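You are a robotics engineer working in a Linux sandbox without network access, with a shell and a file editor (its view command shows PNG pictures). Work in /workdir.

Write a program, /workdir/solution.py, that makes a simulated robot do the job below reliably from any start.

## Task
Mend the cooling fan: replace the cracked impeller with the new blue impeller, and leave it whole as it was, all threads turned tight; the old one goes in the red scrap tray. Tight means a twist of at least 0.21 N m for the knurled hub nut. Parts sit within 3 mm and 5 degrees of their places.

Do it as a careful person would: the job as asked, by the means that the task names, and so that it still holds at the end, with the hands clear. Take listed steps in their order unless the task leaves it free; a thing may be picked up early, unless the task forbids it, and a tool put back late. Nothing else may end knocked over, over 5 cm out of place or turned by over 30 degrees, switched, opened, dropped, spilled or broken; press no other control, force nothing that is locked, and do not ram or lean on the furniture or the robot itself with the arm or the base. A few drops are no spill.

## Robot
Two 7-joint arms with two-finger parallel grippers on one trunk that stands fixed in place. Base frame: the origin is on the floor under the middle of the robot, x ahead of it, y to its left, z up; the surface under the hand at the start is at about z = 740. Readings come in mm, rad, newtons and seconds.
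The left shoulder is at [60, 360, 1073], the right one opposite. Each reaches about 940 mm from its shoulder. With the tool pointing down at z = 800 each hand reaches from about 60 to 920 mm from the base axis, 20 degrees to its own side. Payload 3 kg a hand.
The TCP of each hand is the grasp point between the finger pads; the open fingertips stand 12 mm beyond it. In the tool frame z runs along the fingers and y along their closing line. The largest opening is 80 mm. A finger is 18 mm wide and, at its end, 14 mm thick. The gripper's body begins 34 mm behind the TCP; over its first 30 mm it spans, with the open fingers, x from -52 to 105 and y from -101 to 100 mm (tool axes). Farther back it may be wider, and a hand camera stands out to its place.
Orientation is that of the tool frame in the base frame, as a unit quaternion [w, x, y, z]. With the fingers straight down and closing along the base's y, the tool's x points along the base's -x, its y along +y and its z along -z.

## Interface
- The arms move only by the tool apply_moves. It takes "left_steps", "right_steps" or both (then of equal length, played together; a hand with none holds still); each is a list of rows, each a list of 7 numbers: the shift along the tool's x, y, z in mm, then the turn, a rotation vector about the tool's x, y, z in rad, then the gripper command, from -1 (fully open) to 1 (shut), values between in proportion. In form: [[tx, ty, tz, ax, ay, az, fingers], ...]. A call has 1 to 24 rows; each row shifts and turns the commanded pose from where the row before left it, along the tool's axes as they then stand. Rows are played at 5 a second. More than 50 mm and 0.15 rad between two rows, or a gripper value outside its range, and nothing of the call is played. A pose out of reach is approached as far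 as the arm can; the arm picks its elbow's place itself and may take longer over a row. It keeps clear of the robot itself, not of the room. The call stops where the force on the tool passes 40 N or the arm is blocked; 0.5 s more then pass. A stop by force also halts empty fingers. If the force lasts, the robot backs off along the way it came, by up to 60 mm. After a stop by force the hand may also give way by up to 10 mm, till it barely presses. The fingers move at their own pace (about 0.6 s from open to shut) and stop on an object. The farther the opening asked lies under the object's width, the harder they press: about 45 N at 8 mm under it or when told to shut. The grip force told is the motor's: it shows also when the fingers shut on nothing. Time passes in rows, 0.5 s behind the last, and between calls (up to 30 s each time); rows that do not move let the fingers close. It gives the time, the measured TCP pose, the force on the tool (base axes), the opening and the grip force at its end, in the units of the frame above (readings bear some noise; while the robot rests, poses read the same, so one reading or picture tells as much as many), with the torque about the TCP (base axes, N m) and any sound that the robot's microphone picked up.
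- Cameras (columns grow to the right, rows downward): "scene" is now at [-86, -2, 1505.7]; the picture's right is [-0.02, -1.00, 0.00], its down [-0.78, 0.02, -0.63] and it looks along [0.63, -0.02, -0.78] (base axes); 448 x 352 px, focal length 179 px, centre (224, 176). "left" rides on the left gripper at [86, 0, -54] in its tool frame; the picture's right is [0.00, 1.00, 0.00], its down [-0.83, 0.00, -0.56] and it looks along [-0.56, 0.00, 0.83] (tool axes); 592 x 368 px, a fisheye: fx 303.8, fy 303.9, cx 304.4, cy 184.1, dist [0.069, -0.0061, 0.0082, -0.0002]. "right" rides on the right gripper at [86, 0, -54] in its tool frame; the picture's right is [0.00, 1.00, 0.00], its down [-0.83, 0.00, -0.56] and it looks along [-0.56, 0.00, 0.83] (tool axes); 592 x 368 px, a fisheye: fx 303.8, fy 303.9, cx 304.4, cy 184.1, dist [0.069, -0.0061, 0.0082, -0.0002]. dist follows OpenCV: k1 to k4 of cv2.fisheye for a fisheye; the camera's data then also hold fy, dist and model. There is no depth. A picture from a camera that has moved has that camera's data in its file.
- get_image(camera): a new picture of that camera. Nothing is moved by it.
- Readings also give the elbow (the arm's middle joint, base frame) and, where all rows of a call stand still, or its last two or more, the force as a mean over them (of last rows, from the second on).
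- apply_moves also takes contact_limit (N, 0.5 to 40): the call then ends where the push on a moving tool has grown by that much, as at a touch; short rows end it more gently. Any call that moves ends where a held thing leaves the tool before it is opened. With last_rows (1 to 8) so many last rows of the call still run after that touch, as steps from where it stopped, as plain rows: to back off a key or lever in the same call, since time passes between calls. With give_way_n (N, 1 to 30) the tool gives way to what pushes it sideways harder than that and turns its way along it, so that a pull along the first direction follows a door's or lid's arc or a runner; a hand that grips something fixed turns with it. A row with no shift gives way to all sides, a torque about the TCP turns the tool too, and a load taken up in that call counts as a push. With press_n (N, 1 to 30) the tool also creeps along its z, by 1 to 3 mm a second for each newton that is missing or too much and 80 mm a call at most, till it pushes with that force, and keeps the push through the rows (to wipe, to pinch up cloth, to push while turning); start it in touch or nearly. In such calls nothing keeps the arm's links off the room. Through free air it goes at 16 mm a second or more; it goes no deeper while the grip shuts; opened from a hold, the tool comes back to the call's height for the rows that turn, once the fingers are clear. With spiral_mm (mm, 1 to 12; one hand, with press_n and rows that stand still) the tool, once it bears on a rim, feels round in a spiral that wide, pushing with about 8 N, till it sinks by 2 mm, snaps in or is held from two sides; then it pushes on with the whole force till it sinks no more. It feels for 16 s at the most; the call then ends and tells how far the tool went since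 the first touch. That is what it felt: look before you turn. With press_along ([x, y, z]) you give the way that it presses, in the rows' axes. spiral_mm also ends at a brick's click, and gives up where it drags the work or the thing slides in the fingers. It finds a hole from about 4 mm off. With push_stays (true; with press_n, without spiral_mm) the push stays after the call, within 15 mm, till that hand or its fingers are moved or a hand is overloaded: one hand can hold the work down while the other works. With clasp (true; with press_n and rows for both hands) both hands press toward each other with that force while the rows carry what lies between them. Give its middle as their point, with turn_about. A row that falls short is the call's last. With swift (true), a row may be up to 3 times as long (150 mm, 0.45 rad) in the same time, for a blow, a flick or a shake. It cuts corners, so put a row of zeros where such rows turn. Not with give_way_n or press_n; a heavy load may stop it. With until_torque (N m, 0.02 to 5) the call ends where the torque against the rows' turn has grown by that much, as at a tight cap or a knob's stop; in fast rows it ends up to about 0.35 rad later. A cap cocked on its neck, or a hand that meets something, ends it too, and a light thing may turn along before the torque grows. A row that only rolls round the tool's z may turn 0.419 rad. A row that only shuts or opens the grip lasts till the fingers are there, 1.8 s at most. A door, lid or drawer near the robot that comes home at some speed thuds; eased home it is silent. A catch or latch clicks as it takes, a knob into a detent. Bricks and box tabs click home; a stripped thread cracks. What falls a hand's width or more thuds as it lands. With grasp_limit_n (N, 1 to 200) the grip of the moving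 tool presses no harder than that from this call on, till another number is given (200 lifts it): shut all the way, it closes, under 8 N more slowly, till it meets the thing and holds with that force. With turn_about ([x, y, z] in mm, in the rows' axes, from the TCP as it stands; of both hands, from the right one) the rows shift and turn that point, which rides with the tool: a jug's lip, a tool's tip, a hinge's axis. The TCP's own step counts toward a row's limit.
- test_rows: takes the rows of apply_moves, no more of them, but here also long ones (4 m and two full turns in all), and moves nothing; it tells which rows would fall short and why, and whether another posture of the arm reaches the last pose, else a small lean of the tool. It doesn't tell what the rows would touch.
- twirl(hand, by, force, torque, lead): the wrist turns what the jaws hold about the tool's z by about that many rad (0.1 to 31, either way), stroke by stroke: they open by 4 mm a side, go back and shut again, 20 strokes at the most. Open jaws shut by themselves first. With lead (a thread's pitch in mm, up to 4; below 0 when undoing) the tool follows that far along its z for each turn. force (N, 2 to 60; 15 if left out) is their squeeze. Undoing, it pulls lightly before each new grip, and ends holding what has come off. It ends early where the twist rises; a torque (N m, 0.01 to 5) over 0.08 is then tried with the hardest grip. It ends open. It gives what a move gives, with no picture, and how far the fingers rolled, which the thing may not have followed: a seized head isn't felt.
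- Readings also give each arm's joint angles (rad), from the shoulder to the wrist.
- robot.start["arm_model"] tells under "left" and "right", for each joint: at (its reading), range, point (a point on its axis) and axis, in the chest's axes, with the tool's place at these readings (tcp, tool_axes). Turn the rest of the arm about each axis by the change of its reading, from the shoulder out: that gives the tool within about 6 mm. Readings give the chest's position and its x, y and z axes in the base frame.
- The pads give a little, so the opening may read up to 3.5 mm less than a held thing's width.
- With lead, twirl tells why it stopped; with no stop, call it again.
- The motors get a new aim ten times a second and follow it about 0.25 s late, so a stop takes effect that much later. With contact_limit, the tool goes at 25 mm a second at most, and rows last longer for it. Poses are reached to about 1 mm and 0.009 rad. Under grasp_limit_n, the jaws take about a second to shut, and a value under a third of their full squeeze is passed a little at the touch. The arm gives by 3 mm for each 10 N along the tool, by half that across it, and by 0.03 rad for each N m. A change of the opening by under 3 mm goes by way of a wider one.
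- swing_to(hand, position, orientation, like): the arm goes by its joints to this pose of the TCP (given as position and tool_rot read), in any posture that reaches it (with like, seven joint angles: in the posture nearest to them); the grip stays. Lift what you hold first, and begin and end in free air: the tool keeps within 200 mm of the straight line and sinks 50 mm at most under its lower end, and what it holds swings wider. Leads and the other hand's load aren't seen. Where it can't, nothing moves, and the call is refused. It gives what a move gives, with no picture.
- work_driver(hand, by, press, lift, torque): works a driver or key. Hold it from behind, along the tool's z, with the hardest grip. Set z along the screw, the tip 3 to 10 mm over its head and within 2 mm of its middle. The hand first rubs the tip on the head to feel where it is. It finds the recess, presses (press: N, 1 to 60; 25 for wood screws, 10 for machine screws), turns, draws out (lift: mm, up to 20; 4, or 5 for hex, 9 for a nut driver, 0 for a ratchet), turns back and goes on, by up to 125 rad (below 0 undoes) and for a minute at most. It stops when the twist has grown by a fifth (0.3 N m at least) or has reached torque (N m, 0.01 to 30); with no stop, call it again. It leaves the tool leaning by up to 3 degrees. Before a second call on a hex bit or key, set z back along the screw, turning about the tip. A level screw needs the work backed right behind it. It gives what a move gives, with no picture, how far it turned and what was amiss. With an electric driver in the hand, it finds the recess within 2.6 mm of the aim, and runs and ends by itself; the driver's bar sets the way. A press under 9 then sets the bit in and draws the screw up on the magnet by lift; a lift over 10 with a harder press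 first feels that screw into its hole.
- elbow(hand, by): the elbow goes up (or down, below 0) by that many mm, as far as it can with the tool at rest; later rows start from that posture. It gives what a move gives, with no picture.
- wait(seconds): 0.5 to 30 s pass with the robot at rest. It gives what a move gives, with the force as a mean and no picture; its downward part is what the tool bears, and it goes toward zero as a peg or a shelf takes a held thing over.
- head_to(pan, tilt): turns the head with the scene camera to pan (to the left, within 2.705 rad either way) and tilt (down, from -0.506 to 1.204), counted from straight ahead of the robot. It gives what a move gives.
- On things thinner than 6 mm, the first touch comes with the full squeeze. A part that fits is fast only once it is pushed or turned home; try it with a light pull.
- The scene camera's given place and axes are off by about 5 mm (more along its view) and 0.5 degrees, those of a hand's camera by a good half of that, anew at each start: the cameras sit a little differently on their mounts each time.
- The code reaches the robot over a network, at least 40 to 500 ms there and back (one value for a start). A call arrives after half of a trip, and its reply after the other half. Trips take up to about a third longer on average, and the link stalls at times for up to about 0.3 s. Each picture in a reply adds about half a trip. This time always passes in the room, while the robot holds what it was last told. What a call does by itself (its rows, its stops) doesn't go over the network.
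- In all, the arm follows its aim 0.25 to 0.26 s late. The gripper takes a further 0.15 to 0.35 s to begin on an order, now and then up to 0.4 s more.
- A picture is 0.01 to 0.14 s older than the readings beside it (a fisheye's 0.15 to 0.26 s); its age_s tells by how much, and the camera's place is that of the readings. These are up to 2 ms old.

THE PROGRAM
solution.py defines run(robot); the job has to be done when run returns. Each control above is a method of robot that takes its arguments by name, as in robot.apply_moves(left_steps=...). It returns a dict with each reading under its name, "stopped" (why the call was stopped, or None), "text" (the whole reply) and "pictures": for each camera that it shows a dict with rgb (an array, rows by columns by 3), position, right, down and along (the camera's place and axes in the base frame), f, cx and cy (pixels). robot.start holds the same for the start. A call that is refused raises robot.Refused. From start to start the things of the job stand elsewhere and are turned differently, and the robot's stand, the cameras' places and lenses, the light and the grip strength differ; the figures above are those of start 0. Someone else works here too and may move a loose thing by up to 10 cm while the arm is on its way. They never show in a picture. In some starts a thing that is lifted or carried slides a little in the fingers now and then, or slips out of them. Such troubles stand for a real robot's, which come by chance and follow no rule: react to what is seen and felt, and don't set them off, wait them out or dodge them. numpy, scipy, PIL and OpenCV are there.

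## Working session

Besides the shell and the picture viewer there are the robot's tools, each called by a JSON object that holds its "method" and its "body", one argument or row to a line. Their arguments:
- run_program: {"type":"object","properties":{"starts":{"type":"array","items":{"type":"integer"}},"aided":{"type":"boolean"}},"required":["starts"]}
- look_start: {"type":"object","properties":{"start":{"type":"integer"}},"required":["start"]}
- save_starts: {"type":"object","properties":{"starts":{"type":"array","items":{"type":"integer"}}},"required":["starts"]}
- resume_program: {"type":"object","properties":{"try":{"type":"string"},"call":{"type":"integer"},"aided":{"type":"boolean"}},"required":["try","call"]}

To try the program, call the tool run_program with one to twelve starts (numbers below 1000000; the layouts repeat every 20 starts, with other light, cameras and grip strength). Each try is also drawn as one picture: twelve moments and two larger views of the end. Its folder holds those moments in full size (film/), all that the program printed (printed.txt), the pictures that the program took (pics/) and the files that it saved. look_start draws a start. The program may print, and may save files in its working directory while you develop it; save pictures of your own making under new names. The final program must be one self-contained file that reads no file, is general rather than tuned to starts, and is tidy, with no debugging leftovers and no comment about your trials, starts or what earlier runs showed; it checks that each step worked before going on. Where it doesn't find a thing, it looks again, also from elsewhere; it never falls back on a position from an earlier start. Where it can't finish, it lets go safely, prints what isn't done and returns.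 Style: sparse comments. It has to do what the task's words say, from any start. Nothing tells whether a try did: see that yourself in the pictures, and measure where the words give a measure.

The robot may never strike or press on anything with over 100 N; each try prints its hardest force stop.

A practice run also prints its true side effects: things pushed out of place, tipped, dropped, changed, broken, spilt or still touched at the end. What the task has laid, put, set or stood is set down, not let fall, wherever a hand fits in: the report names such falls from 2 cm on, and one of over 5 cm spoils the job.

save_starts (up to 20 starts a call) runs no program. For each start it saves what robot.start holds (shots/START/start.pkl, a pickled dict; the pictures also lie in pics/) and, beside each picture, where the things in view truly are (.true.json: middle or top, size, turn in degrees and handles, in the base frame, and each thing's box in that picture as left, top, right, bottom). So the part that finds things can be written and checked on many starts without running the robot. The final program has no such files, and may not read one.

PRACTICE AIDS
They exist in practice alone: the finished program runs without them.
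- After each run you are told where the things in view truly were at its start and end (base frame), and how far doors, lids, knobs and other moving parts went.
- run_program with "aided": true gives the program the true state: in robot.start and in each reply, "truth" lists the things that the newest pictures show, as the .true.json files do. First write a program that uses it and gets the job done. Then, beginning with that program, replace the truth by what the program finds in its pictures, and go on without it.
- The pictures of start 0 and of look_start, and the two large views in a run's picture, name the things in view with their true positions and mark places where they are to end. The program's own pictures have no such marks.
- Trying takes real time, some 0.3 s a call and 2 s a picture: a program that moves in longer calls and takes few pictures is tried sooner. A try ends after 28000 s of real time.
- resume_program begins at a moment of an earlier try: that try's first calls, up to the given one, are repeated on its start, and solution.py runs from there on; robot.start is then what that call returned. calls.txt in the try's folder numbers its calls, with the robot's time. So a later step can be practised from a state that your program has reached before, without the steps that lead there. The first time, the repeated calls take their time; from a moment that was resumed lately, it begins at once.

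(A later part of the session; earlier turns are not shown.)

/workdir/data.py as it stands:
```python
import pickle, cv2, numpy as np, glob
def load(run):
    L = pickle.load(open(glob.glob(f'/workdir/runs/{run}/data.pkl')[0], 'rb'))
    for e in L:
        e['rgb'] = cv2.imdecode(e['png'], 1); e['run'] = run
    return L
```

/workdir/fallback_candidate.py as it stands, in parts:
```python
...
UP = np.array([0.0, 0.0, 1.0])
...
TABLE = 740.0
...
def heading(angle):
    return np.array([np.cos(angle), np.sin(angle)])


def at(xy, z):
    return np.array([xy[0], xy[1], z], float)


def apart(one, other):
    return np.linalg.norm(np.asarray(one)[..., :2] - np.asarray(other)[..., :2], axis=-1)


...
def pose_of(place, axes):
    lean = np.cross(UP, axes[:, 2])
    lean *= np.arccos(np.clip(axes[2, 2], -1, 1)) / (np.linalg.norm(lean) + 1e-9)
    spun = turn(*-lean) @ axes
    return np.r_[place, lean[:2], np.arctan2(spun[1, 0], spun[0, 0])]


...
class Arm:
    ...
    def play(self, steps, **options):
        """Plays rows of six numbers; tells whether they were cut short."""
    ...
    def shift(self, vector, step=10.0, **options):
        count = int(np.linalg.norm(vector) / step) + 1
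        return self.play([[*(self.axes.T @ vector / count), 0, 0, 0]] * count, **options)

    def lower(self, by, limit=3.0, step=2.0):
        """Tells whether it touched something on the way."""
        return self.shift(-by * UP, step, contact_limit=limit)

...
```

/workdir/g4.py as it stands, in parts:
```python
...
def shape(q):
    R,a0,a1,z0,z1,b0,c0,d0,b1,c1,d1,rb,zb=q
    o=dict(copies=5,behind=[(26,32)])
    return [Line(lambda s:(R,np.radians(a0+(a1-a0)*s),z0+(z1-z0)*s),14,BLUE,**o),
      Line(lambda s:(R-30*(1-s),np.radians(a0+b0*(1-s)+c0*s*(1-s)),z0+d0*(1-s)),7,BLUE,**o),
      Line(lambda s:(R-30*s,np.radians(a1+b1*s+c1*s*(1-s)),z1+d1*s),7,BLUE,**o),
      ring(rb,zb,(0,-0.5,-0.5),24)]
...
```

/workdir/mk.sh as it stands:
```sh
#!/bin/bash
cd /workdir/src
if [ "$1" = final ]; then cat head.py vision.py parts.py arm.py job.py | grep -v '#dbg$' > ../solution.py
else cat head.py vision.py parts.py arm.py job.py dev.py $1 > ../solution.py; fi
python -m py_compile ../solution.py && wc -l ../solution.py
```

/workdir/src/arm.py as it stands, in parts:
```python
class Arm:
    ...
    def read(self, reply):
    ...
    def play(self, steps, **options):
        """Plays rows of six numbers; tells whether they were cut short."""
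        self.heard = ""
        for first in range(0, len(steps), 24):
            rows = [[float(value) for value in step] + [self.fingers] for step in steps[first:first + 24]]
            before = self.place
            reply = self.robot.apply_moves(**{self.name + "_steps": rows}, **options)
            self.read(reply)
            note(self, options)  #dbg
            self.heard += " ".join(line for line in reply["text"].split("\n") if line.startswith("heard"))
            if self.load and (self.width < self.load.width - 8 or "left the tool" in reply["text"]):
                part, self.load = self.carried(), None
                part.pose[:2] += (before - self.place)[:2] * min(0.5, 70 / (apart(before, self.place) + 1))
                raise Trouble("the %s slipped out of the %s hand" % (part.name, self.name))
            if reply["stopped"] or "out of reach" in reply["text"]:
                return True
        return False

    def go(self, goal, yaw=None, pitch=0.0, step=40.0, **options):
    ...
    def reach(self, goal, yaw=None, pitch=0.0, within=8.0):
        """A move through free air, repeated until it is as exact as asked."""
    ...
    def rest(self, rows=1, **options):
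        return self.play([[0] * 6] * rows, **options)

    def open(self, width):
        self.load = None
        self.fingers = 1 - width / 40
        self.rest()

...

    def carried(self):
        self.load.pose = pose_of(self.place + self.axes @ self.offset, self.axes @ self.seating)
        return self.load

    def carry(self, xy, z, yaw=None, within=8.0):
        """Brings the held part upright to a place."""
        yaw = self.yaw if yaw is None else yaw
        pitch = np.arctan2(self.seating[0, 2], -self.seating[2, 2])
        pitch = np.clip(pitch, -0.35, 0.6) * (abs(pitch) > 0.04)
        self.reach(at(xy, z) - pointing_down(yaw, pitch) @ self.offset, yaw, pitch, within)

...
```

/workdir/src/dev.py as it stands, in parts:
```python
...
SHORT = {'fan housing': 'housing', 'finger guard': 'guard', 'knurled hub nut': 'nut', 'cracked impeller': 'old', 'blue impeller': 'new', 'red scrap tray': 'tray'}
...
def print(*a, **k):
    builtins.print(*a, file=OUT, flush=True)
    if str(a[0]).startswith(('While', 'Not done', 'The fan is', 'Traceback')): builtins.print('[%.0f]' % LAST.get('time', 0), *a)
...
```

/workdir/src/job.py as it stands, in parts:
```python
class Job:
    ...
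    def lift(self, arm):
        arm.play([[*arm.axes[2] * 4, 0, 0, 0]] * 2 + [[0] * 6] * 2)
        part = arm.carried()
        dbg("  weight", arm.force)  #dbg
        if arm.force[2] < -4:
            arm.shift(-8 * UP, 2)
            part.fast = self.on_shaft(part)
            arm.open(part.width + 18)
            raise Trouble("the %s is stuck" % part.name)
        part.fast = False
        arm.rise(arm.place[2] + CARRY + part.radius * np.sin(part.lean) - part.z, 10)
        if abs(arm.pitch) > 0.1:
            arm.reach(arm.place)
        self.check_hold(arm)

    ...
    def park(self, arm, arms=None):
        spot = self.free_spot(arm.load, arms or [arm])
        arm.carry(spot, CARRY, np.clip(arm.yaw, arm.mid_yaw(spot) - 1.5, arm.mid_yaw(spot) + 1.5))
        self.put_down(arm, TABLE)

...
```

{"method": "run_program", "body": {
  "starts": [20,23,27,31,32,35,36,37,38]
}}

```text
start 20: the program ran to its end; ended at 393 s after 246 calls; force stops 0; side effects: none; picture: runs/028_start20/film.png
truly, at the start (base frame, mm): fan housing middle [479.0, 3.0, 770.0], turned -108.0 degrees; blue impeller middle [591.0, 336.0, 756.0], turned -85.0 degrees; knurled hub nut middle [479.0, 3.0, 795.0], turned -108.0 degrees; finger guard middle [479.0, 3.0, 808.0], turned -108.0 degrees; cracked impeller middle [479.0, 3.0, 772.0], turned -108.0 degrees; red scrap tray top [592.0, -272.0, 744.0], turned -99.0 degrees; red scrap tray middle [592.0, -272.0, 754.0], turned -99.0 degrees
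truly, at the end (base frame, mm): fan housing middle [479.0, 2.0, 770.0], turned -108.0 degrees; blue impeller middle [591.0, 336.0, 756.0], turned -85.0 degrees; knurled hub nut middle [479.0, 2.0, 795.0], turned -108.0 degrees; finger guard middle [479.0, 2.0, 808.0], turned -104.0 degrees; cracked impeller middle [479.0, 2.0, 772.0], turned -108.0 degrees; red scrap tray top [592.0, -272.0, 744.0], turned -99.0 degrees; red scrap tray middle [592.0, -272.0, 754.0], turned -99.0 degrees
While trying to take the guard off: the guard doesn't come off
While trying to take the guard off: the right hand can't get to [315.  47. 830.]
While trying to take the guard off: the guard doesn't come off
While trying to take the guard off: the right hand can't get to [326.  74. 830.]
While trying to take the guard off: the right hand can't get to [ 450. -460.  960.]
While trying to take the guard off: the right hand can't get to [ 450. -460.  960.]
Not done: take the guard off, undo the hub nut, put the cracked impeller in the tray, put the blue impeller on the shaft, screw the hub nut tight, clip the guard on

start 23: the program ran to its end; ended at 1225 s after 762 calls; force stops 0; side effects: none; picture: runs/028_start23/film.png
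truly, at the start (base frame, mm): fan housing middle [615.0, -59.0, 770.0], turned -78.0 degrees; blue impeller middle [659.0, 188.0, 756.0], turned 98.0 degrees; knurled hub nut middle [615.0, -59.0, 795.0], turned -78.0 degrees; finger guard middle [615.0, -59.0, 808.0], turned -78.0 degrees; cracked impeller middle [615.0, -60.0, 772.0], turned -78.0 degrees; red scrap tray top [610.0, -312.0, 744.0], turned -103.0 degrees; red scrap tray middle [610.0, -312.0, 754.0], turned -103.0 degrees; leaflet middle [909.0, 58.0, 873.0], turned -91.0 degrees
truly, at the end (base frame, mm): fan housing middle [616.0, -65.0, 770.0], turned -79.0 degrees; blue impeller middle [616.0, -65.0, 772.0], turned 64.0 degrees; knurled hub nut middle [616.0, -65.0, 795.0], turned -13.0 degrees; finger guard middle [616.0, -65.0, 808.0], turned -89.0 degrees; cracked impeller middle [610.0, -312.0, 760.0], turned -76.0 degrees; red scrap tray top [610.0, -312.0, 744.0], turned -103.0 degrees; red scrap tray middle [610.0, -312.0, 754.0], turned -103.0 degrees
While trying to put the blue impeller on the shaft: the blue impeller isn't under the hand
While trying to clip the guard on: the guard doesn't sit on the housing
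While trying to clip the guard on: the guard doesn't sit on the housing
While trying to clip the guard on: the guard doesn't sit on the housing
While trying to clip the guard on: the guard doesn't sit on the housing
While trying to clip the guard on: the guard doesn't sit on the housing
While trying to clip the guard on: the guard doesn't sit on the housing
Not done: clip the guard on

start 27: the program ran to its end; ended at 1171 s after 720 calls; force stops 0; side effects: none; picture: runs/028_start27/film.png
truly, at the start (base frame, mm): fan housing middle [617.0, -36.0, 770.0], turned -91.0 degrees; blue impeller middle [479.0, 182.0, 756.0], turned -78.0 degrees; knurled hub nut middle [617.0, -36.0, 795.0], turned -91.0 degrees; finger guard middle [617.0, -36.0, 808.0], turned -91.0 degrees; cracked impeller middle [617.0, -36.0, 772.0], turned -91.0 degrees; red scrap tray top [504.0, -273.0, 744.0], turned -99.0 degrees; red scrap tray middle [504.0, -273.0, 754.0], turned -99.0 degrees; leaflet middle [873.0, -66.0, 873.0], turned -84.0 degrees
truly, at the end (base frame, mm): fan housing middle [612.0, -45.0, 770.0], turned -95.0 degrees; blue impeller middle [613.0, -45.0, 772.0], turned -96.0 degrees; knurled hub nut middle [612.0, -45.0, 795.0], turned -85.0 degrees; finger guard middle [612.0, -45.0, 808.0], turned -95.0 degrees; cracked impeller middle [503.0, -273.0, 760.0], turned -89.0 degrees; red scrap tray top [504.0, -273.0, 744.0], turned -99.0 degrees; red scrap tray middle [504.0, -273.0, 754.0], turned -99.0 degrees
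While trying to clip the guard on: the guard doesn't sit on the housing
While trying to clip the guard on: the guard slipped out of the right hand
While trying to clip the guard on: the guard doesn't sit on the housing
While trying to clip the guard on: the guard doesn't sit on the housing
While trying to clip the guard on: the guard doesn't sit on the housing
While trying to clip the guard on: the guard doesn't sit on the housing
Not done: clip the guard on

start 31: the program ran to its end; ended at 1065 s after 679 calls; force stops 0; side effects: none; picture: runs/028_start31/film.png
truly, at the start (base frame, mm): fan housing middle [572.0, -119.0, 770.0], turned -114.0 degrees; blue impeller middle [585.0, 125.0, 756.0], turned -147.0 degrees; knurled hub nut middle [572.0, -119.0, 795.0], turned -114.0 degrees; finger guard middle [572.0, -119.0, 808.0], turned -114.0 degrees; cracked impeller middle [572.0, -119.0, 772.0], turned -114.0 degrees; red scrap tray top [567.0, -378.0, 744.0], turned -99.0 degrees; red scrap tray middle [567.0, -378.0, 754.0], turned -99.0 degrees
truly, at the end (base frame, mm): fan housing middle [566.0, -118.0, 770.0], turned -114.0 degrees; blue impeller middle [566.0, -118.0, 772.0], turned 100.0 degrees; knurled hub nut middle [566.0, -118.0, 795.0], turned 14.0 degrees; finger guard middle [566.0, -118.0, 808.0], turned -116.0 degrees; cracked impeller middle [565.0, -378.0, 760.0], turned -112.0 degrees; red scrap tray top [567.0, -378.0, 744.0], turned -99.0 degrees; red scrap tray middle [567.0, -378.0, 754.0], turned -99.0 degrees
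While trying to clip the guard on: the guard doesn't sit on the housing
While trying to clip the guard on: the left hand can't get to [ 399. -161.  830.]
While trying to clip the guard on: the guard doesn't sit on the housing
While trying to clip the guard on: the guard doesn't sit on the housing
While trying to clip the guard on: the guard doesn't sit on the housing
While trying to clip the guard on: the guard doesn't sit on the housing
Not done: clip the guard on

start 32: the program ran to its end; ended at 1132 s after 742 calls; force stops 0; side effects: none; picture: runs/028_start32/film.png
truly, at the start (base frame, mm): fan housing middle [653.0, 37.0, 770.0], turned -70.0 degrees; blue impeller middle [636.0, 260.0, 756.0], turned 175.0 degrees; knurled hub nut middle [653.0, 37.0, 795.0], turned -70.0 degrees; finger guard middle [653.0, 37.0, 808.0], turned -70.0 degrees; cracked impeller middle [653.0, 37.0, 772.0], turned -70.0 degrees; red scrap tray top [636.0, -240.0, 744.0], turned -96.0 degrees; red scrap tray middle [636.0, -240.0, 754.0], turned -96.0 degrees; leaflet middle [894.0, -55.0, 873.0], turned -86.0 degrees
truly, at the end (base frame, mm): fan housing middle [655.0, 37.0, 770.0], turned -70.0 degrees; blue impeller middle [655.0, 37.0, 772.0], turned 74.0 degrees; knurled hub nut middle [655.0, 37.0, 795.0], turned 146.0 degrees; finger guard middle [655.0, 37.0, 808.0], turned -70.0 degrees; cracked impeller middle [617.0, -235.0, 760.0], turned -72.0 degrees; red scrap tray top [634.0, -240.0, 744.0], turned -96.0 degrees; red scrap tray middle [634.0, -240.0, 754.0], turned -96.0 degrees
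While trying to clip the guard on: the guard doesn't sit on the housing
While trying to clip the guard on: the guard doesn't sit on the housing
While trying to clip the guard on: the guard doesn't sit on the housing
While trying to clip the guard on: the guard doesn't sit on the housing
While trying to clip the guard on: the guard doesn't sit on the housing
While trying to clip the guard on: the guard doesn't sit on the housing
Not done: clip the guard on

start 35: the program ran to its end; ended at 1137 s after 678 calls; force stops 0; side effects: none; picture: runs/028_start35/film.png
truly, at the start (base frame, mm): fan housing middle [560.0, 54.0, 770.0], turned -81.0 degrees; blue impeller middle [631.0, 276.0, 756.0], turned -96.0 degrees; knurled hub nut middle [560.0, 54.0, 795.0], turned -81.0 degrees; finger guard middle [560.0, 54.0, 808.0], turned -81.0 degrees; cracked impeller middle [560.0, 54.0, 772.0], turned -81.0 degrees; red scrap tray top [679.0, -244.0, 744.0], turned -95.0 degrees; red scrap tray middle [679.0, -244.0, 754.0], turned -95.0 degrees; leaflet middle [955.0, 52.0, 873.0], turned -84.0 degrees
truly, at the end (base frame, mm): fan housing middle [550.0, 59.0, 770.0], turned -85.0 degrees; blue impeller middle [549.0, 58.0, 772.0], turned -86.0 degrees; knurled hub nut middle [550.0, 59.0, 795.0], turned -120.0 degrees; finger guard middle [550.0, 58.0, 809.0], turned -84.0 degrees; cracked impeller middle [678.0, -243.0, 760.0], turned -79.0 degrees; red scrap tray top [679.0, -244.0, 744.0], turned -95.0 degrees; red scrap tray middle [679.0, -244.0, 754.0], turned -95.0 degrees
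While trying to put the blue impeller on the shaft: the blue impeller isn't under the hand
While trying to clip the guard on: the guard doesn't sit on the housing
While trying to clip the guard on: the guard slipped out of the left hand
While trying to clip the guard on: the guard doesn't sit on the housing
While trying to clip the guard on: the guard doesn't sit on the housing
While trying to clip the guard on: the right hand can't get to [394. 130. 830.]
While trying to clip the guard on: the right hand can't get to [ 450. -460.  960.]
Not done: clip the guard on

start 36: the program ran to its end; ended at 1202 s after 823 calls; force stops 0; side effects: none; picture: runs/028_start36/film.png
truly, at the start (base frame, mm): fan housing middle [599.0, 13.0, 770.0], turned -46.0 degrees; blue impeller middle [611.0, 286.0, 756.0], turned 90.0 degrees; knurled hub nut middle [599.0, 13.0, 795.0], turned -46.0 degrees; finger guard middle [599.0, 13.0, 808.0], turned -46.0 degrees; cracked impeller middle [599.0, 13.0, 772.0], turned -46.0 degrees; red scrap tray top [622.0, -249.0, 744.0], turned -56.0 degrees; red scrap tray middle [622.0, -249.0, 754.0], turned -56.0 degrees
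truly, at the end (base frame, mm): fan housing middle [598.0, 10.0, 770.0], turned -50.0 degrees; blue impeller middle [598.0, 11.0, 772.0], turned 95.0 degrees; knurled hub nut middle [598.0, 10.0, 795.0], turned -168.0 degrees; finger guard middle [598.0, 10.0, 808.0], turned -49.0 degrees; cracked impeller middle [623.0, -248.0, 760.0], turned -46.0 degrees; red scrap tray top [622.0, -249.0, 744.0], turned -56.0 degrees; red scrap tray middle [622.0, -249.0, 754.0], turned -56.0 degrees
While trying to put the blue impeller on the shaft: the blue impeller isn't under the hand
While trying to clip the guard on: the guard doesn't sit on the housing
While trying to clip the guard on: the guard doesn't sit on the housing
While trying to clip the guard on: the guard doesn't sit on the housing
While trying to clip the guard on: the guard doesn't sit on the housing
While trying to clip the guard on: the guard doesn't sit on the housing
While trying to clip the guard on: the guard doesn't sit on the housing
Not done: clip the guard on

start 37: the program ran to its end; ended at 1108 s after 569 calls; force stops 0; side effects: fr guard is still touched; picture: runs/028_start37/film.png
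truly, at the start (base frame, mm): fan housing middle [568.0, -49.0, 770.0], turned -69.0 degrees; blue impeller middle [632.0, 222.0, 756.0], turned 30.0 degrees; knurled hub nut middle [568.0, -49.0, 795.0], turned -69.0 degrees; finger guard middle [568.0, -49.0, 808.0], turned -69.0 degrees; cracked impeller middle [568.0, -49.0, 772.0], turned -69.0 degrees; red scrap tray top [610.0, -277.0, 744.0], turned -91.0 degrees; red scrap tray middle [610.0, -277.0, 754.0], turned -91.0 degrees
truly, at the end (base frame, mm): fan housing middle [572.0, -51.0, 770.0], turned -72.0 degrees; blue impeller middle [572.0, -51.0, 772.0], turned -71.0 degrees; knurled hub nut middle [572.0, -51.0, 795.0], turned -10.0 degrees; finger guard middle [572.0, -51.0, 808.0], turned -72.0 degrees; cracked impeller middle [592.0, -276.0, 760.0], turned -70.0 degrees; red scrap tray top [607.0, -277.0, 744.0], turned -91.0 degrees; red scrap tray middle [607.0, -277.0, 754.0], turned -91.0 degrees; leaflet middle [900.0, -116.0, 873.0], turned -98.0 degrees
While trying to clip the guard on: the guard doesn't sit on the housing
While trying to clip the guard on: the left hand can't get to [407. -95. 830.]
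While trying to clip the guard on: the guard doesn't sit on the housing
While trying to clip the guard on: the guard doesn't come off
While trying to clip the guard on: the left hand can't get to [450. 460. 960.]
While trying to clip the guard on: row 1 steps farther than a row can; nothing moved
Not done: clip the guard on

start 38: the program ran to its end; ended at 1169 s after 717 calls; force stops 0; side effects: none; picture: runs/028_start38/film.png
truly, at the start (base frame, mm): fan housing middle [622.0, -94.0, 770.0], turned -73.0 degrees; blue impeller middle [563.0, 145.0, 756.0], turned 75.0 degrees; knurled hub nut middle [622.0, -94.0, 795.0], turned -73.0 degrees; finger guard middle [622.0, -94.0, 808.0], turned -73.0 degrees; cracked impeller middle [622.0, -94.0, 772.0], turned -73.0 degrees; red scrap tray top [625.0, -392.0, 744.0], turned -62.0 degrees; red scrap tray middle [625.0, -392.0, 754.0], turned -62.0 degrees
truly, at the end (base frame, mm): fan housing middle [618.0, -99.0, 770.0], turned -73.0 degrees; blue impeller middle [618.0, -100.0, 772.0], turned 69.0 degrees; knurled hub nut middle [618.0, -99.0, 795.0], turned -15.0 degrees; finger guard middle [618.0, -99.0, 808.0], turned -87.0 degrees; cracked impeller middle [624.0, -392.0, 760.0], turned -72.0 degrees; red scrap tray top [625.0, -392.0, 744.0], turned -62.0 degrees; red scrap tray middle [625.0, -392.0, 754.0], turned -62.0 degrees
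While trying to clip the guard on: the guard doesn't sit on the housing
While trying to clip the guard on: the guard slipped out of the right hand
While trying to clip the guard on: the guard doesn't sit on the housing
While trying to clip the guard on: the guard doesn't sit on the housing
While trying to clip the guard on: the guard doesn't sit on the housing
While trying to clip the guard on: the guard doesn't sit on the housing
Not done: clip the guard on
```

```bash
cd /workdir && head -5 runs/028_start20/calls.txt | cut -c1-300; sed -n '48,100p' runs/028_start20/calls.txt | cut -c1-170
```

```text
1 2.0 s apply_moves
2 3.8 s apply_moves
3 4.0 s get_image
4 8.1 s apply_moves
5 8.9 s apply_moves
48 60.5 s get_image
49 62.3 s apply_moves
50 67.8 s apply_moves
51 69.7 s apply_moves
52 70.5 s apply_moves
53 70.6 s get_image
54 72.2 s apply_moves
55 77.6 s apply_moves
56 78.4 s apply_moves
57 79.3 s apply_moves
58 80.1 s apply_moves
59 80.2 s get_image
60 82.7 s apply_moves
61 84.4 s apply_moves
62 86.0 s apply_moves
63 91.5 s apply_moves
64 93.8 s apply_moves
65 95.3 s apply_moves
66 97.0 s apply_moves
67 97.9 s apply_moves
68 102.7 s apply_moves
69 103.5 s apply_moves
70 104.4 s apply_moves
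71 105.2 s apply_moves
72 106.0 s apply_moves
73 106.8 s apply_moves
74 107.7 s apply_moves
75 108.5 s apply_moves
76 109.3 s apply_moves
77 110.2 s apply_moves
78 111.0 s apply_moves
79 111.8 s apply_moves
80 112.7 s apply_moves
81 113.5 s apply_moves
82 116.4 s apply_moves
83 117.2 s apply_moves
84 118.1 s apply_moves
85 119.1 s apply_moves
86 120.7 s apply_moves
87 122.2 s apply_moves
88 127.6 s apply_moves
89 129.0 s apply_moves
90 130.6 s apply_moves
91 131.9 s apply_moves
92 133.1 s apply_moves
93 138.5 s apply_moves
94 139.3 s apply_moves
95 142.4 s apply_moves
96 143.2 s apply_moves
97 143.3 s get_image
98 147.8 s apply_moves
99 153.2 s apply_moves
100 154.4 s apply_moves
```

View /workdir/runs/028_start20/film.png

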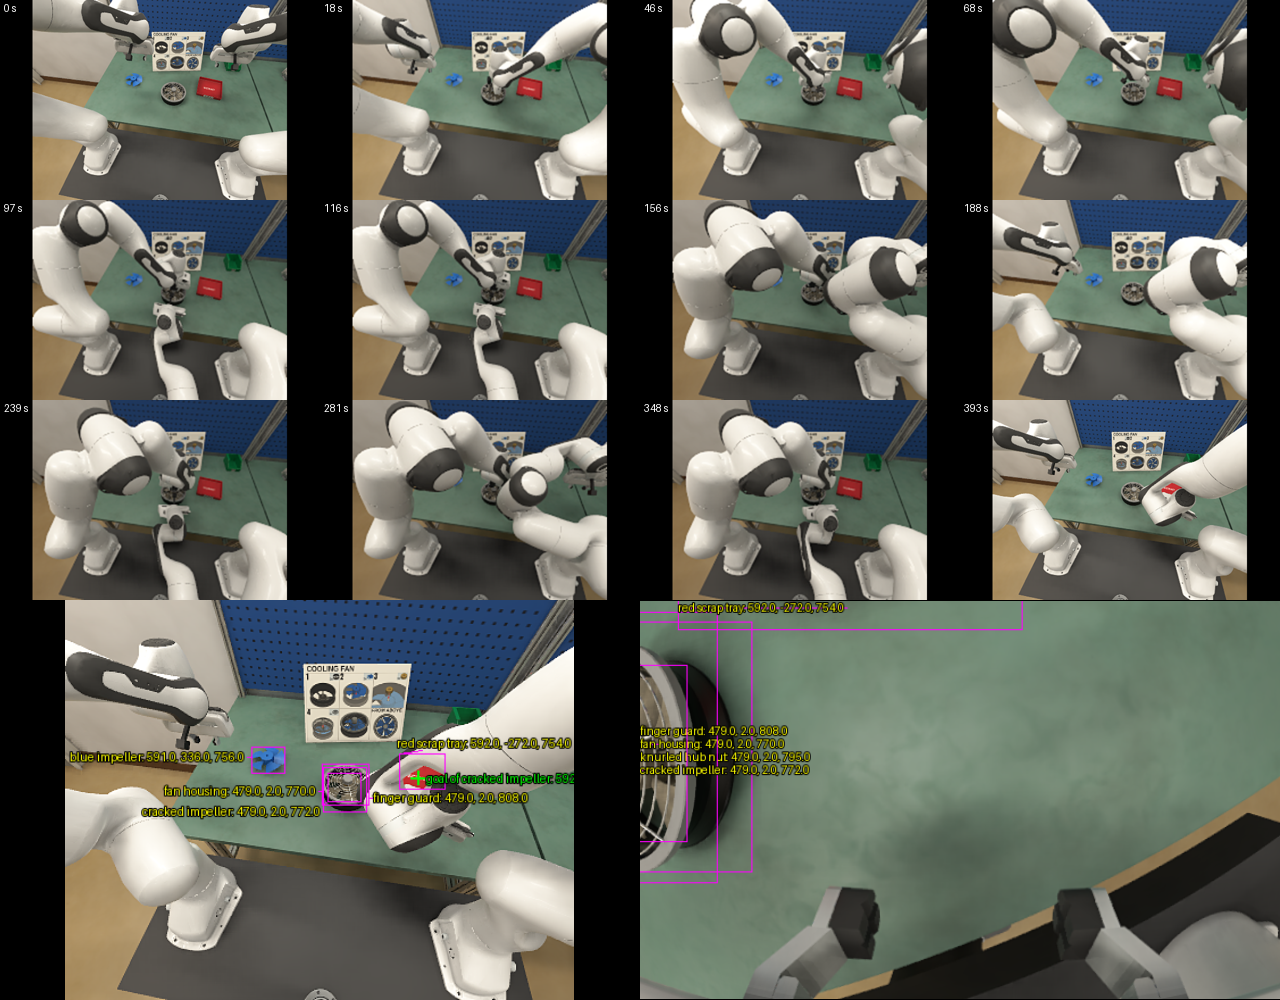

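```bash
cd /workdir && for d in runs/027_start* runs/026_start* runs/025_start*; do f=$d/log.txt; [ -f $f ] || f=$d/printed.txt; echo -n "$(basename $d): "; grep -E "holder True|holder False 8|unclip" $f | sed -E 's/^\[[0-9]+\] +//; s/unclip //; s/ +/ /g' | awk '{printf "%s | ", $0}' | cut -c1-420; echo; done; grep -h -i -E "pop|pull" runs/00[2-9]_start0/printed.txt | cut -c1-170 | head -12
```

```text
027_start0:  seen 16 grasp<guard 24 4 share 0.81 err [0.4 0.1 0.1] lean 0.1 | holder True 94.35 756.5 | 826.3 [ 0.5 -0.1 -5.6] 34.9 | 826.5 [-0.4 -0.5 -8.4] 34.9 | 827.7 [-0.2 0.7 -8.8] 34.9 | 829.4 [ 0.8 0.3 -9.1] 34.9 | 830.7 [-0.3 -0.2 -9.8] 34.9 | 831.8 [-0.3 -1.3 -8.9] 34.9 | 833.6 [ 1. 0. -9.3] 34.9 | 838.4 [ 1.2 0.7 -0.8] 34.9 | 

027_start1:  seen 16 grasp<guard 24 4 share 0.79 err [-0.1 -0.5 0. ] lean 0.1 | holder True 94.69 756.8 | 824.9 [ 0.9 0.9 -0.8] 35.1 | 825.1 [ 1.5 0. -6. ] 35.1 | 828.3 [ 0.7 0. -1.6] 35.1 | 

027_start10:  seen 16 grasp<guard 24 4 share 0.82 err [-0. 0.5 0.4] lean 0.1 | holder True 93.32 758.5 | 825.0 [ 0. 1. -1.3] 35.0 | 825.0 [ 0.2 0. -8. ] 35.0 | 829.3 [ 0.3 -0.5 -0.7] 35.0 | 

027_start13:  seen 16 grasp<guard 24 4 share 0.83 err [-0. -0.3 -0. ] lean 0.2 |  seen 20 grasp<guard 24 4 share 0.84 err [0.1 0.1 0.1] lean 0.2 | holder True 93.38 757.2 | 825.0 [-0.1 0.9 -3.5] 35.3 | 825.0 [ 0. 0.7 -7.7] 35.3 | 829.2 [0.2 0. 0.3] 35.3 | 

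027_start14:  seen 10 grasp<guard 24 4 share 0.79 err [ 0.6 0.2 -0.1] lean 0.1 | holder True 94.24 757.0 | 825.1 [ 1.3 -0.2 -2.1] 35.0 | 825.1 [-0.1 0.1 -7.5] 35.0 | 825.1 [ 0.6 0.9 -8.7] 35.0 | 830.4 [-0.7 0.8 -0.6] 35.0 | 

027_start19:  seen 10 grasp<guard 24 4 share 0.81 err [-0.6 0.5 0.3] lean 0.1 | holder True 93.85 757.2 | 825.6 [ 1.6 0.3 -2.4] 35.0 | 825.6 [ 1.2 0.2 -7.8] 35.0 | 826.2 [-1. 0.5 -1.4] 35.0 | 

027_start2:  seen 16 grasp<guard 24 4 share 0.81 err [ 0. -0.3 0.1] lean 0.1 | holder True 94.13 757.0 | 824.7 [-0.4 1.5 -2. ] 35.1 | 824.7 [ 0.6 -0.5 -7.5] 35.1 | 829.4 [-0.7 0.2 0.4] 35.1 | 

027_start4:  seen 16 grasp<guard 24 4 share 0.79 err [ 0.3 -0.2 0.1] lean 0.1 | holder True 94.24 757.3 | 824.8 [ 1. 0.7 -4.2] 35.1 | 824.9 [ 0.2 0.1 -6.3] 34.7 | 829.6 [ 1.1 0.4 -0.7] 34.7 | 

027_start5:  seen 16 grasp<guard 24 4 share 0.81 err [ 0.4 0.6 -0.1] lean 0.1 | holder True 93.84 758.2 | 824.9 [ 2.9 0.7 -5.4] 35.1 | 824.9 [ 1.5 -1.3 -8.6] 35.1 | 829.0 [ 0.2 0. -1.5] 35.1 | 

027_start6:  seen 16 grasp<guard 24 4 share 0.81 err [-0.5 0.5 0.2] lean 0.1 | holder True 94.39 756.6 | 825.2 [ 1.2 -1.9 -3.6] 35.1 | 825.3 [ 0.1 -0.1 -5.8] 35.1 | 829.5 [ 0.1 0.1 -1. ] 35.1 | 

027_start8:  seen 16 grasp<guard 24 4 share 0.81 err [-0.3 0.5 0.3] lean 0.1 | holder True 94.36 757.3 | 824.6 [ 0.4 -0.5 -1.1] 35.1 | 825.0 [ 1. -0.1 -8. ] 35.1 | 829.0 [-0.7 0.4 -1.3] 35.1 | 

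027_start9:  seen 16 grasp<guard 24 4 share 0.79 err [-0.4 -0.1 0.3] lean 0.0 | holder True 94.72 757.0 | 825.8 [ 0.1 1. -3.8] 35.1 | 825.8 [ 1.3 0.1 -8.1] 35.1 | 826.7 [ 0.4 0.4 -8.7] 35.1 | 828.6 [ 0.1 -0.6 -9.5] 35.1 | 833.9 [ 0. 0.5 -0.8] 35.1 | 

026_start14:  seen 10 grasp<guard 24 4 share 0.79 err [ 0.6 0.3 -0. ] lean 0.1 | holder True 93.96 756.2 | 825.4 [ 1.6 -0.7 0. ] 35.1 | 825.4 [ 0.7 0.8 -3.4] 35.1 | 825.9 [-0.4 -0.2 -7.5] 35.1 | 831.6 [ 0.8 -0.2 -0.9] 35.1 | 

026_start19:  seen 9 grasp<guard 24 4 share 0.81 err [-0.2 0.5 0.3] lean 0.2 | holder True 93.61 758.2 | 825.9 [ 0.2 0.4 -1.5] 34.8 | 825.9 [ 1. -1.9 -4.1] 34.8 | 826.3 [ 0.5 -0.1 -8.6] 34.8 | 832.0 [ 0.6 0.7 -1. ] 34.8 | 

026_start2:  seen 16 grasp<guard 24 4 share 0.81 err [ 0.1 -0.1 -0. ] lean 0.2 | holder True 93.74 757.6 | 824.9 [ 1.8 -0.8 -3.9] 34.9 | 825.0 [ 0.6 -0.6 -6.7] 34.9 | 829.0 [-0.1 -0.7 -0.6] 34.9 | 

026_start7:  seen 17 grasp<guard 24 4 share 0.82 err [0.2 0.2 0.2] lean 0.2 | holder True 94.21 756.7 | 824.8 [ 0.9 1.1 -1.6] 35.2 | 824.8 [ 1.1 -0.6 -7.1] 35.2 | 829.4 [-0.2 0.2 -0.7] 35.2 | 

025_start1: 
025_start11: 
025_start14: 
025_start19: 
025_start2: 
025_start5: 
025_start7: 
025_start8: 
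   ## ['heard: pop']
```

```bash
cd /workdir && ls runs/028_start20/pics | head -60 | tr '\n' ' '; python - <<'E'
import cv2,numpy as np,sys
sys.path.insert(0,'/workdir')
from data import load
L=load('027_start5')
a=L[36]['rgb'][:,:,::-1]; b=L[39]['rgb'][:,:,::-1]
import glob
c=L[41]['rgb'][:,:,::-1]; d=L[43]['rgb'][:,:,::-1]
f=sorted(glob.glob('runs/027_start0/film/*.png')); print(f)
cv2.imwrite('v/a.png',np.hstack([cv2.resize(x,None,fx=1.0,fy=1.0) for x in (c,d)]))
E
```

```text
000_left.json 000_left.png 000_right.json 000_right.png 000_scene.json 000_scene.png 003_scene.json 003_scene.png 006_right.json 006_right.png 010_right.json 010_right.png 013_right.json 013_right.png 017_right.json 017_right.png 020_right.json 020_right.png 024_right.json 024_right.png 027_right.json 027_right.png 035_left.json 035_left.png 038_left.json 038_left.png 042_left.json 042_left.png 046_left.json 046_left.png 049_left.json 049_left.png 053_left.json 053_left.png 056_left.json 056_left.png 062_left.json 062_left.png 069_left.json 069_left.png 115_left.json 115_left.png 123_left.json 123_left.png 147_left.json 147_left.png 153_left.json 153_left.png 197_left.json 197_left.png 207_left.json 207_left.png 230_left.json 230_left.png 238_left.json 238_left.png ['runs/027_start0/film/00_0s.png', 'runs/027_start0/film/01_20s.png', 'runs/027_start0/film/02_38s.png', 'runs/027_start0/film/03_62s.png', 'runs/027_start0/film/04_88s.png', 'runs/027_start0/film/05_109s.png', 'runs/027_start0/film/06_142s.png', 'runs/027_start0/film/07_173s.png', 'runs/027_start0/film/08_221s.png', 'runs/027_start0/film/09_280s.png', 'runs/027_start0/film/10_314s.png', 'runs/027_start0/film/11_372s.png']
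```

```bash
cd /workdir && python - <<'E'
p='src/arm.py'; s=open(p).read()
s=s.replace('''            if self.load and (self.width < self.load.width - 8 or "left the tool" in reply["text"]):
                part, self.load = self.carried(), None
''','''            if self.load:
                self.load.pose = pose_of(self.place + self.axes @ self.offset, self.axes @ self.seating)
            if self.load and (self.width < self.load.width - 8 or "left the tool" in reply["text"]):
                part, self.load = self.load, None
''')
a=s.index('    def carried(self):'); b=s.index('    def carry(self')
s=s[:a]+s[b:]
open(p,'w').write(s)
p='src/job.py'; s=open(p).read()
s=s.replace('arm.carried()','arm.load')
open(p,'w').write(s)
E
grep -n "#dbg" src/*.py | grep -v -E "^src/(aided|motion|x[12]|dev|inject)" | cut -c1-150 | grep -v "dbg(\"" 
cat > src/x3.py <<'E'

def run(robot):
    job = Job.__new__(Job); job.robot = robot
    robot.start.setdefault('pictures', {})
    for n in ('left', 'right'): robot.start['pictures'][n] = robot.get_image(camera=n)['pictures'][n]
    L, R = Arm(robot, 'left'), Arm(robot, 'right'); L.fingers = R.fingers = 1.0
    def truth():
        T = {SHORT[t['name']]: t for t in robot.get_image(camera='scene').get('truth', []) if t['name'] in SHORT and 'centre' in t}
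        return '; '.join(f"{k} {t['centre']} {t['foot_top_z']} t{t['tilt']}" for k, t in T.items() if k in ('housing', 'guard'))
    builtins.print(L.place, R.place, np.degrees([L.yaw, R.yaw, R.pitch]), L.width, truth())
    fan = np.array([479., 3.]); angle = R.yaw
    R.reach(at(fan + 175 * heading(angle), 790), angle, np.radians(65)); R.rest(); robot.get_image(camera='right')
    R.reach(at(fan + 130 * heading(angle), 795), angle, np.radians(48))
    for up in (30, 26, 23, 20, 17, 15.5):
        R.reach(at(fan + 104 * heading(angle), TABLE + up), within=0.5, pitch=np.radians(48))
        t = R.go(at(fan + 80 * heading(angle), TABLE + up), angle, np.radians(48), 1, contact_limit=2)
        builtins.print('touch', t, apart(R.place, fan).round(1), R.place[2], R.force)
    builtins.print(truth())
E
./mk.sh x3.py; sed -n 62,68p runs/028_start20/calls.txt
```

```text
src/arm.py:16:        self.reply = reply  #dbg
src/arm.py:51:            note(self, options)  #dbg
src/arm.py:121:        record(self, reply, self.name)  #dbg
src/job.py:16:        record(None, reply, "scene")  #dbg
src/job.py:323:        seen(nut, view, nut.pose, share, -1)  #dbg
src/job.py:441:            gauge(arm, middle)  #dbg
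src/job.py:486:            phase(job, steps[0][0])  #dbg
src/job.py:492:            mishap(job)  #dbg
src/parts.py:56:            seen(self, view, pose, share, give[0])  #dbg
1038 ../solution.py
62 86.0 s apply_moves
63 91.5 s apply_moves
64 93.8 s apply_moves
65 95.3 s apply_moves
66 97.0 s apply_moves
67 97.9 s apply_moves
68 102.7 s apply_moves
```

{"method": "resume_program", "body": {
  "try": "028_start20",
  "call": 65,
  "aided": true
}}

```text
start 20: the program crashed; ended at 101 s after 8 calls; force stops 0; side effects: fr guard is still touched; picture: runs/029_start20/film.png
truly, at the start (base frame, mm): fan housing middle [479.0, 3.0, 770.0], turned -108.0 degrees; blue impeller middle [591.0, 336.0, 756.0], turned -85.0 degrees; knurled hub nut middle [479.0, 3.0, 795.0], turned -108.0 degrees; finger guard middle [479.0, 3.0, 808.0], turned -108.0 degrees; cracked impeller middle [479.0, 3.0, 772.0], turned -108.0 degrees; red scrap tray top [592.0, -272.0, 744.0], turned -99.0 degrees; red scrap tray middle [592.0, -272.0, 754.0], turned -99.0 degrees
truly, at the end (base frame, mm): fan housing middle [479.0, 3.0, 770.0], turned -108.0 degrees; blue impeller middle [591.0, 336.0, 756.0], turned -85.0 degrees; knurled hub nut middle [479.0, 3.0, 795.0], turned -108.0 degrees; finger guard middle [479.0, 3.0, 808.0], turned -108.0 degrees; cracked impeller middle [479.0, 3.0, 772.0], turned -108.0 degrees; red scrap tray top [592.0, -272.0, 744.0], turned -99.0 degrees; red scrap tray middle [592.0, -272.0, 754.0], turned -99.0 degrees; leaflet middle [851.0, 11.0, 873.0], turned -80.0 degrees
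[479.9   3.2 826.3] [348.8  13.7 796.4] [-184.8149419   175.02121904   48.3047666 ] 34.7 housing [479.0, 3.0, 770.0] [740.0, 799.0] t0; guard [479.0, 3.0, 808.0] [789.0, 826.0] t0
Traceback (most recent call last):
  File "solution.py", line 1032, in run
    R.reach(at(fan + 175 * heading(angle), 790), angle, np.radians(65)); R.rest(); robot.get_image(camera='right')
    ~~~~~~~^^^^^^^^^^^^^^^^^^^^^^^^^^^^^^^^^^^^^^^^^^^^^^^^^^^^^^^^^^^^
  File "solution.py", line 397, in reach
    raise Trouble("the %s hand can't get to %s" % (self.name, goal.round()))
<run_path>.Trouble: the right hand can't get to [305.  18. 790.]
```

```bash
cd /workdir && cat runs/029_start20/log.txt | cut -c1-250 | head -3; python - <<'E'
p='src/x3.py'; s=open(p).read()
s=s.replace("    R.reach(at(fan + 175 * heading(angle), 790), angle, np.radians(65)); R.rest(); robot.get_image(camera='right')\n","    builtins.print(R.reply['right_joint angles'], [j['range'] for j in robot.start['arm_model']['right']['joints']] if 0 else '')\n    R.rest(); robot.get_image(camera='right')\n")
s+='''    fan = np.array([t for t in robot.get_image(camera='scene')['truth'] if t['name'] == 'fan housing'][0]['centre'][:2])
    R.reach(at(fan + 104 * heading(angle), TABLE + 18), within=0.5, pitch=np.radians(48))
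    R.go(at(fan + 80 * heading(angle), TABLE + 18), angle, np.radians(48), 1, contact_limit=2)
    R.rest(); robot.get_image(camera='right')
    for i in range(4):
        R.shift(-1.0 * UP); R.rest(2); builtins.print('press', R.place, R.force, '| L', L.read(R.reply), L.place, L.force)
    L.rest()
    for i in range(10):
        L.shift(1.0 * UP); R.read(L.reply); builtins.print('pull', L.place, L.force, L.heard, '| R', R.place, R.force)
        if L.heard: break
    builtins.print(truth())
'''
open(p,'w').write(s)
E
./mk.sh x3.py; python - <<'E'
import pickle
s=pickle.load(open('/workdir/shots/0/start.pkl','rb'))
m=s['arm_model']['right']; print(type(m), list(m)[:8] if isinstance(m,dict) else len(m)); print(str(m)[:1300])
E
```

```text
   ## right 97.1 [319.3  17.6 791.4] right hand out of reach, approached as far as the arm can: row 3 (row 3: the arm would meet the robot's body; short by 14.0 mm and 0.087 rad)
   ## right 98.0 [319.4  17.7 791.5] right hand out of reach, approached as far as the arm can: row 1 (row 1: the arm would meet the robot's body; short by 15.0 mm and 0.087 rad)
   ## right 98.9 [319.4  17.7 791.5] right hand out of reach, approached as far as the arm can: row 1 (row 1: the arm would meet the robot's body; short by 14.0 mm and 0.087 rad)
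1050 ../solution.py
<class 'dict'> ['at', 'range', 'point', 'axis', 'slides', 'tcp', 'tool_axes']
{'at': [0.13142, 0.09146, 0.08325, 1.9621, -0.00855, 1.08839, 0.21782], 'range': [[-2.86234, 2.86234], [-1.72788, 1.72788], [-2.86234, 2.86234], [0.10472, 3.03687], [-2.86234, 2.86234], [-0.57596, 3.12414], [-3.64774, 2.07694]], 'point': [[60.0, -360.0, 0.0], [60.0, -360.0, 0.0], [88.6, -356.2, 314.7], [168.9, -338.7, 307.2], [538.5, -257.4, 202.1], [538.5, -257.4, 202.1], [624.4, -238.3, 95.1]], 'axis': [[0.0, 0.0, 1.0], [-0.131, 0.9914, 0.0], [0.0906, 0.012, 0.9958], [-0.2127, 0.9771, 0.0076], [0.8648, 0.1919, -0.4639], [-0.2166, 0.9763, 0.0], [-0.0001, 0.0, -1.0]], 'slides': [False, False, False, False, False, False, False], 'tcp': [624.4, -238.3, -4.9], 'tool_axes': [[-1.0, -0.0005, 0.0001], [-0.0005, 1.0, 0.0], [-0.0001, 0.0, -1.0]]}
```

{"method": "resume_program", "body": {
  "try": "028_start20",
  "call": 65,
  "aided": true
}}

```text
start 20: the program crashed; ended at 102 s after 11 calls; force stops 0; side effects: fr guard is still touched; picture: runs/030_start20/film.png
truly, at the start (base frame, mm): fan housing middle [479.0, 3.0, 770.0], turned -108.0 degrees; blue impeller middle [591.0, 336.0, 756.0], turned -85.0 degrees; knurled hub nut middle [479.0, 3.0, 795.0], turned -108.0 degrees; finger guard middle [479.0, 3.0, 808.0], turned -108.0 degrees; cracked impeller middle [479.0, 3.0, 772.0], turned -108.0 degrees; red scrap tray top [592.0, -272.0, 744.0], turned -99.0 degrees; red scrap tray middle [592.0, -272.0, 754.0], turned -99.0 degrees
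truly, at the end (base frame, mm): fan housing middle [479.0, 3.0, 770.0], turned -108.0 degrees; blue impeller middle [591.0, 336.0, 756.0], turned -85.0 degrees; knurled hub nut middle [479.0, 3.0, 795.0], turned -108.0 degrees; finger guard middle [479.0, 3.0, 808.0], turned -108.0 degrees; cracked impeller middle [479.0, 3.0, 772.0], turned -108.0 degrees; red scrap tray top [592.0, -272.0, 744.0], turned -99.0 degrees; red scrap tray middle [592.0, -272.0, 754.0], turned -99.0 degrees; leaflet middle [851.0, 11.0, 873.0], turned -80.0 degrees
[479.9   3.2 826.3] [348.8  13.7 796.4] [-184.8149419   175.02121904   48.3047666 ] 34.7 housing [479.0, 3.0, 770.0] [740.0, 799.0] t0; guard [479.0, 3.0, 808.0] [789.0, 826.0] t0
[-0.405, -1.665, 2.065, 2.436, 1.578, 0.56, -2.552] 
Traceback (most recent call last):
  File "solution.py", line 1036, in run
    R.reach(at(fan + 104 * heading(angle), TABLE + up), within=0.5, pitch=np.radians(48))
    ~~~~~~~^^^^^^^^^^^^^^^^^^^^^^^^^^^^^^^^^^^^^^^^^^^^^^^^^^^^^^^^^^^^^^^^^^^^^^^^^^^^^^
  File "solution.py", line 397, in reach
    raise Trouble("the %s hand can't get to %s" % (self.name, goal.round()))
<run_path>.Trouble: the right hand can't get to [375.  12. 770.]
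```

```bash
cd /workdir && cat runs/030_start20/log.txt | cut -c1-250 | head -3; ls runs/030_start20/pics runs/030_start20/film | tr '\n' ' '; python - <<'E'
import cv2,glob,numpy as np
f=[x for x in sorted(glob.glob('/workdir/runs/030_start20/pics/*right.png'))][-1]
g=sorted(glob.glob('/workdir/runs/030_start20/film/*.png'))[-1]
a=cv2.imread(f); b=cv2.imread(g); b=cv2.resize(b,None,fx=368/b.shape[0],fy=368/b.shape[0])
a=(255*(a/255.)**0.6).astype(np.uint8)
cv2.imwrite('/workdir/v/a.png',np.hstack([a,b]))
E
```

```text
   ## right 98.6 [360.3  13.9 783.8] right hand out of reach, approached as far as the arm can: row 1 (row 1: the arm would meet the robot's body; short by 22.0 mm and 0.0 rad)
   ## right 99.4 [361.5  13.9 782.8] right hand out of reach, approached as far as the arm can: row 1 (row 1: the arm would meet the robot's body; short by 19.0 mm and 0.017 rad)
   ## right 100.3 [361.5  13.8 782.9] right hand out of reach, approached as far as the arm can: row 1 (row 1: the arm would meet the robot's body; short by 19.0 mm and 0.017 rad)
runs/030_start20/film: 00_94s.png 01_94s.png 02_96s.png 03_96s.png 04_96s.png 05_96s.png 06_101s.png 07_101s.png 08_101s.png 09_101s.png 10_102s.png 11_102s.png  runs/030_start20/pics: 081_left.json 081_left.png 082_right.json 082_right.png 083_scene.json 083_scene.png 085_right.json 085_right.png 
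```

View /workdir/v/a.png

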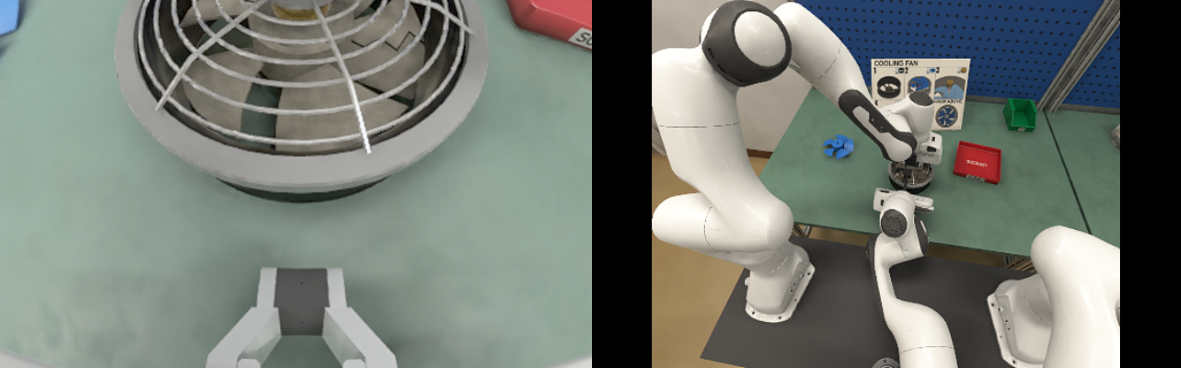

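```bash
cd /workdir && cat > v/q3.py <<'E'
import json,glob,numpy as np
def H(a): return np.array([np.cos(a),np.sin(a)])
angs=np.arange(125,240,10)
print('          '+' '.join('%4d'%a for a in angs))
for s in range(20):
    T={}
    for f in glob.glob(f'/workdir/shots/{s}/**/*.true.json',recursive=True):
        d=json.load(open(f)); d=d if isinstance(d,list) else d.get('things',d)
        for t in d:
            if 'centre' in t: T[t['name']]=t
    fan=np.array(T['fan housing']['centre'][:2]); new=np.array(T['blue impeller']['centre'][:2]); tr=T['red scrap tray']; c=np.array(tr['centre'][:2]); y=np.radians(tr['yaw'])
    row=[]
    for a in np.radians(angs):
        body=fan+np.array([o*H(a)+k*H(a+np.pi/2) for k in range(-100,101,10) for o in (120,150,175)])
        g1=np.linalg.norm(body-new,axis=1).min()-69
        q=np.abs((body-c)@np.array([H(y),H(y+np.pi/2)]).T)-92
        g2=(np.linalg.norm(np.maximum(q,0),axis=1)+np.minimum(q.max(1),0)).min()
        row.append(min(g1,g2))
    sl,sr=np.linalg.norm(fan-(60,360)),np.linalg.norm(fan-(60,-360))
    print('%2d %3d %4d'%(s,*fan),' '.join('%4d'%g for g in row),' L %d R %d  nat L %d R %d'%(sl,sr,180+np.degrees(np.arctan2(fan[1]-360,fan[0]-60)),180+np.degrees(np.arctan2(fan[1]+360,fan[0]-60))))
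E
python v/q3.py
```

```text
           125  135  145  155  165  175  185  195  205  215  225  235
 0 479    3  116  145  168  192  206  183  158  133  106   79   52   27  L 550 R 554  nat L 139 R 220
 1 540   53  114  140  166  194  220  208  182  155  128  102   78   54  L 569 R 633  nat L 147 R 220
 2 640  127  -14  -13   10   38   61   85   77   50   23   -3  -19  -44  L 625 R 757  nat L 158 R 220
 3 615  -60    9   37   60   84  101   74   47   20    2  -15  -33  -44  L 696 R 630  nat L 142 R 208
 4 685  -63   36   24   12   20   43   64   39   12  -10  -29  -41  -42  L 754 R 691  nat L 145 R 205
 5 660   49  -13   13   35   60   86  114   95   73   48   19   16   23  L 675 R 726  nat L 152 R 214
 6 613   59   13   36   60   86  113  140  118   94   69   41   18    0  L 629 R 693  nat L 151 R 217
 7 617  -36   13    7   -5  -11    7   36   20   -2  -21  -33  -39  -28  L 683 R 644  nat L 144 R 210
 8 499   31   16   40   63   89  116  124  101   76   50   24   -3  -18  L 548 R 587  nat L 143 R 221
 9 654   33   -3  -16   -6   21   47   44   20   -6  -15  -19  -16   -7  L 678 R 712  nat L 151 R 213
10 628   72   -4  -13    1   31   55   78   69   42   18   -4  -18   -8  L 636 R 713  nat L 153 R 217
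11 572 -119  -15   13   38   60   86   79   52   27   12  -11  -34  -36  L 701 R 565  nat L 136 R 205
12 653   37  -46  -23    4   26   51   77   66   45   20   -5  -13  -16  L 675 R 713  nat L 151 R 213
13 612  -16  -31  -16   -7   -5  -11  -23  -30   -8   19   18   -6  -27  L 667 R 650  nat L 145 R 211
14 747 -117  -23    4   28   52   73   48   25   -2  -27  -38  -31  -25  L 836 R 728  nat L 145 R 199
15 560   54   17   39   64   91  118  145  170  143  116   89   65   43  L 586 R 649  nat L 148 R 219
16 599   13    9   33   62   84  109  135  109   82   58   35    6  -17  L 641 R 655  nat L 147 R 214
17 568  -49   39   67   90  114  116   91   67   42   17   -7  -20  -45  L 652 R 595  nat L 141 R 211
18 622  -94  -14  -24   -6   22   46   69   96  102   78   51   25    3  L 722 R 621  nat L 141 R 205
19 758   94  -12  -27  -18   10   35   57   83   76   52   24    0  -19  L 746 R 832  nat L 159 R 213
```

```bash
cd /workdir && cat > src/x3.py <<'E'

def run(robot):
    robot.start.setdefault('pictures', {})
    for n in ('left', 'right'): robot.start['pictures'][n] = robot.get_image(camera=n)['pictures'][n]
    L = Arm(robot, 'left'); L.fingers = 1.0
    def truth():
        T = {SHORT[t['name']]: t for t in robot.get_image(camera='scene').get('truth', []) if t['name'] in SHORT and 'centre' in t}
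        return '; '.join(f"{k} {t['centre']} {t['foot_top_z']} y{t['yaw']} t{t['tilt']}" for k, t in T.items() if k in ('housing', 'guard'))
    P = builtins.print
    P(L.place, L.width, truth())
    z0 = L.place[2]
    for rows in ([2] * 6, [4] * 3, [6, 6], [12], [18], [12], [6, 6], [4] * 3, [12], [18]):
        L.go(at(L.place, z0 - 1.5)); L.rest(2); f = L.force[2]
        L.play([[0, 0, -r, 0, 0, 0] for r in rows]); h = L.heard; L.rest(2)
        P(rows, 'pre', f, '->', L.place, L.force, h, truth())
        L.lower(25, 6); h = L.heard; P('   down', L.place, h, truth())
E
./mk.sh x3.py
```

```text
1036 ../solution.py
```

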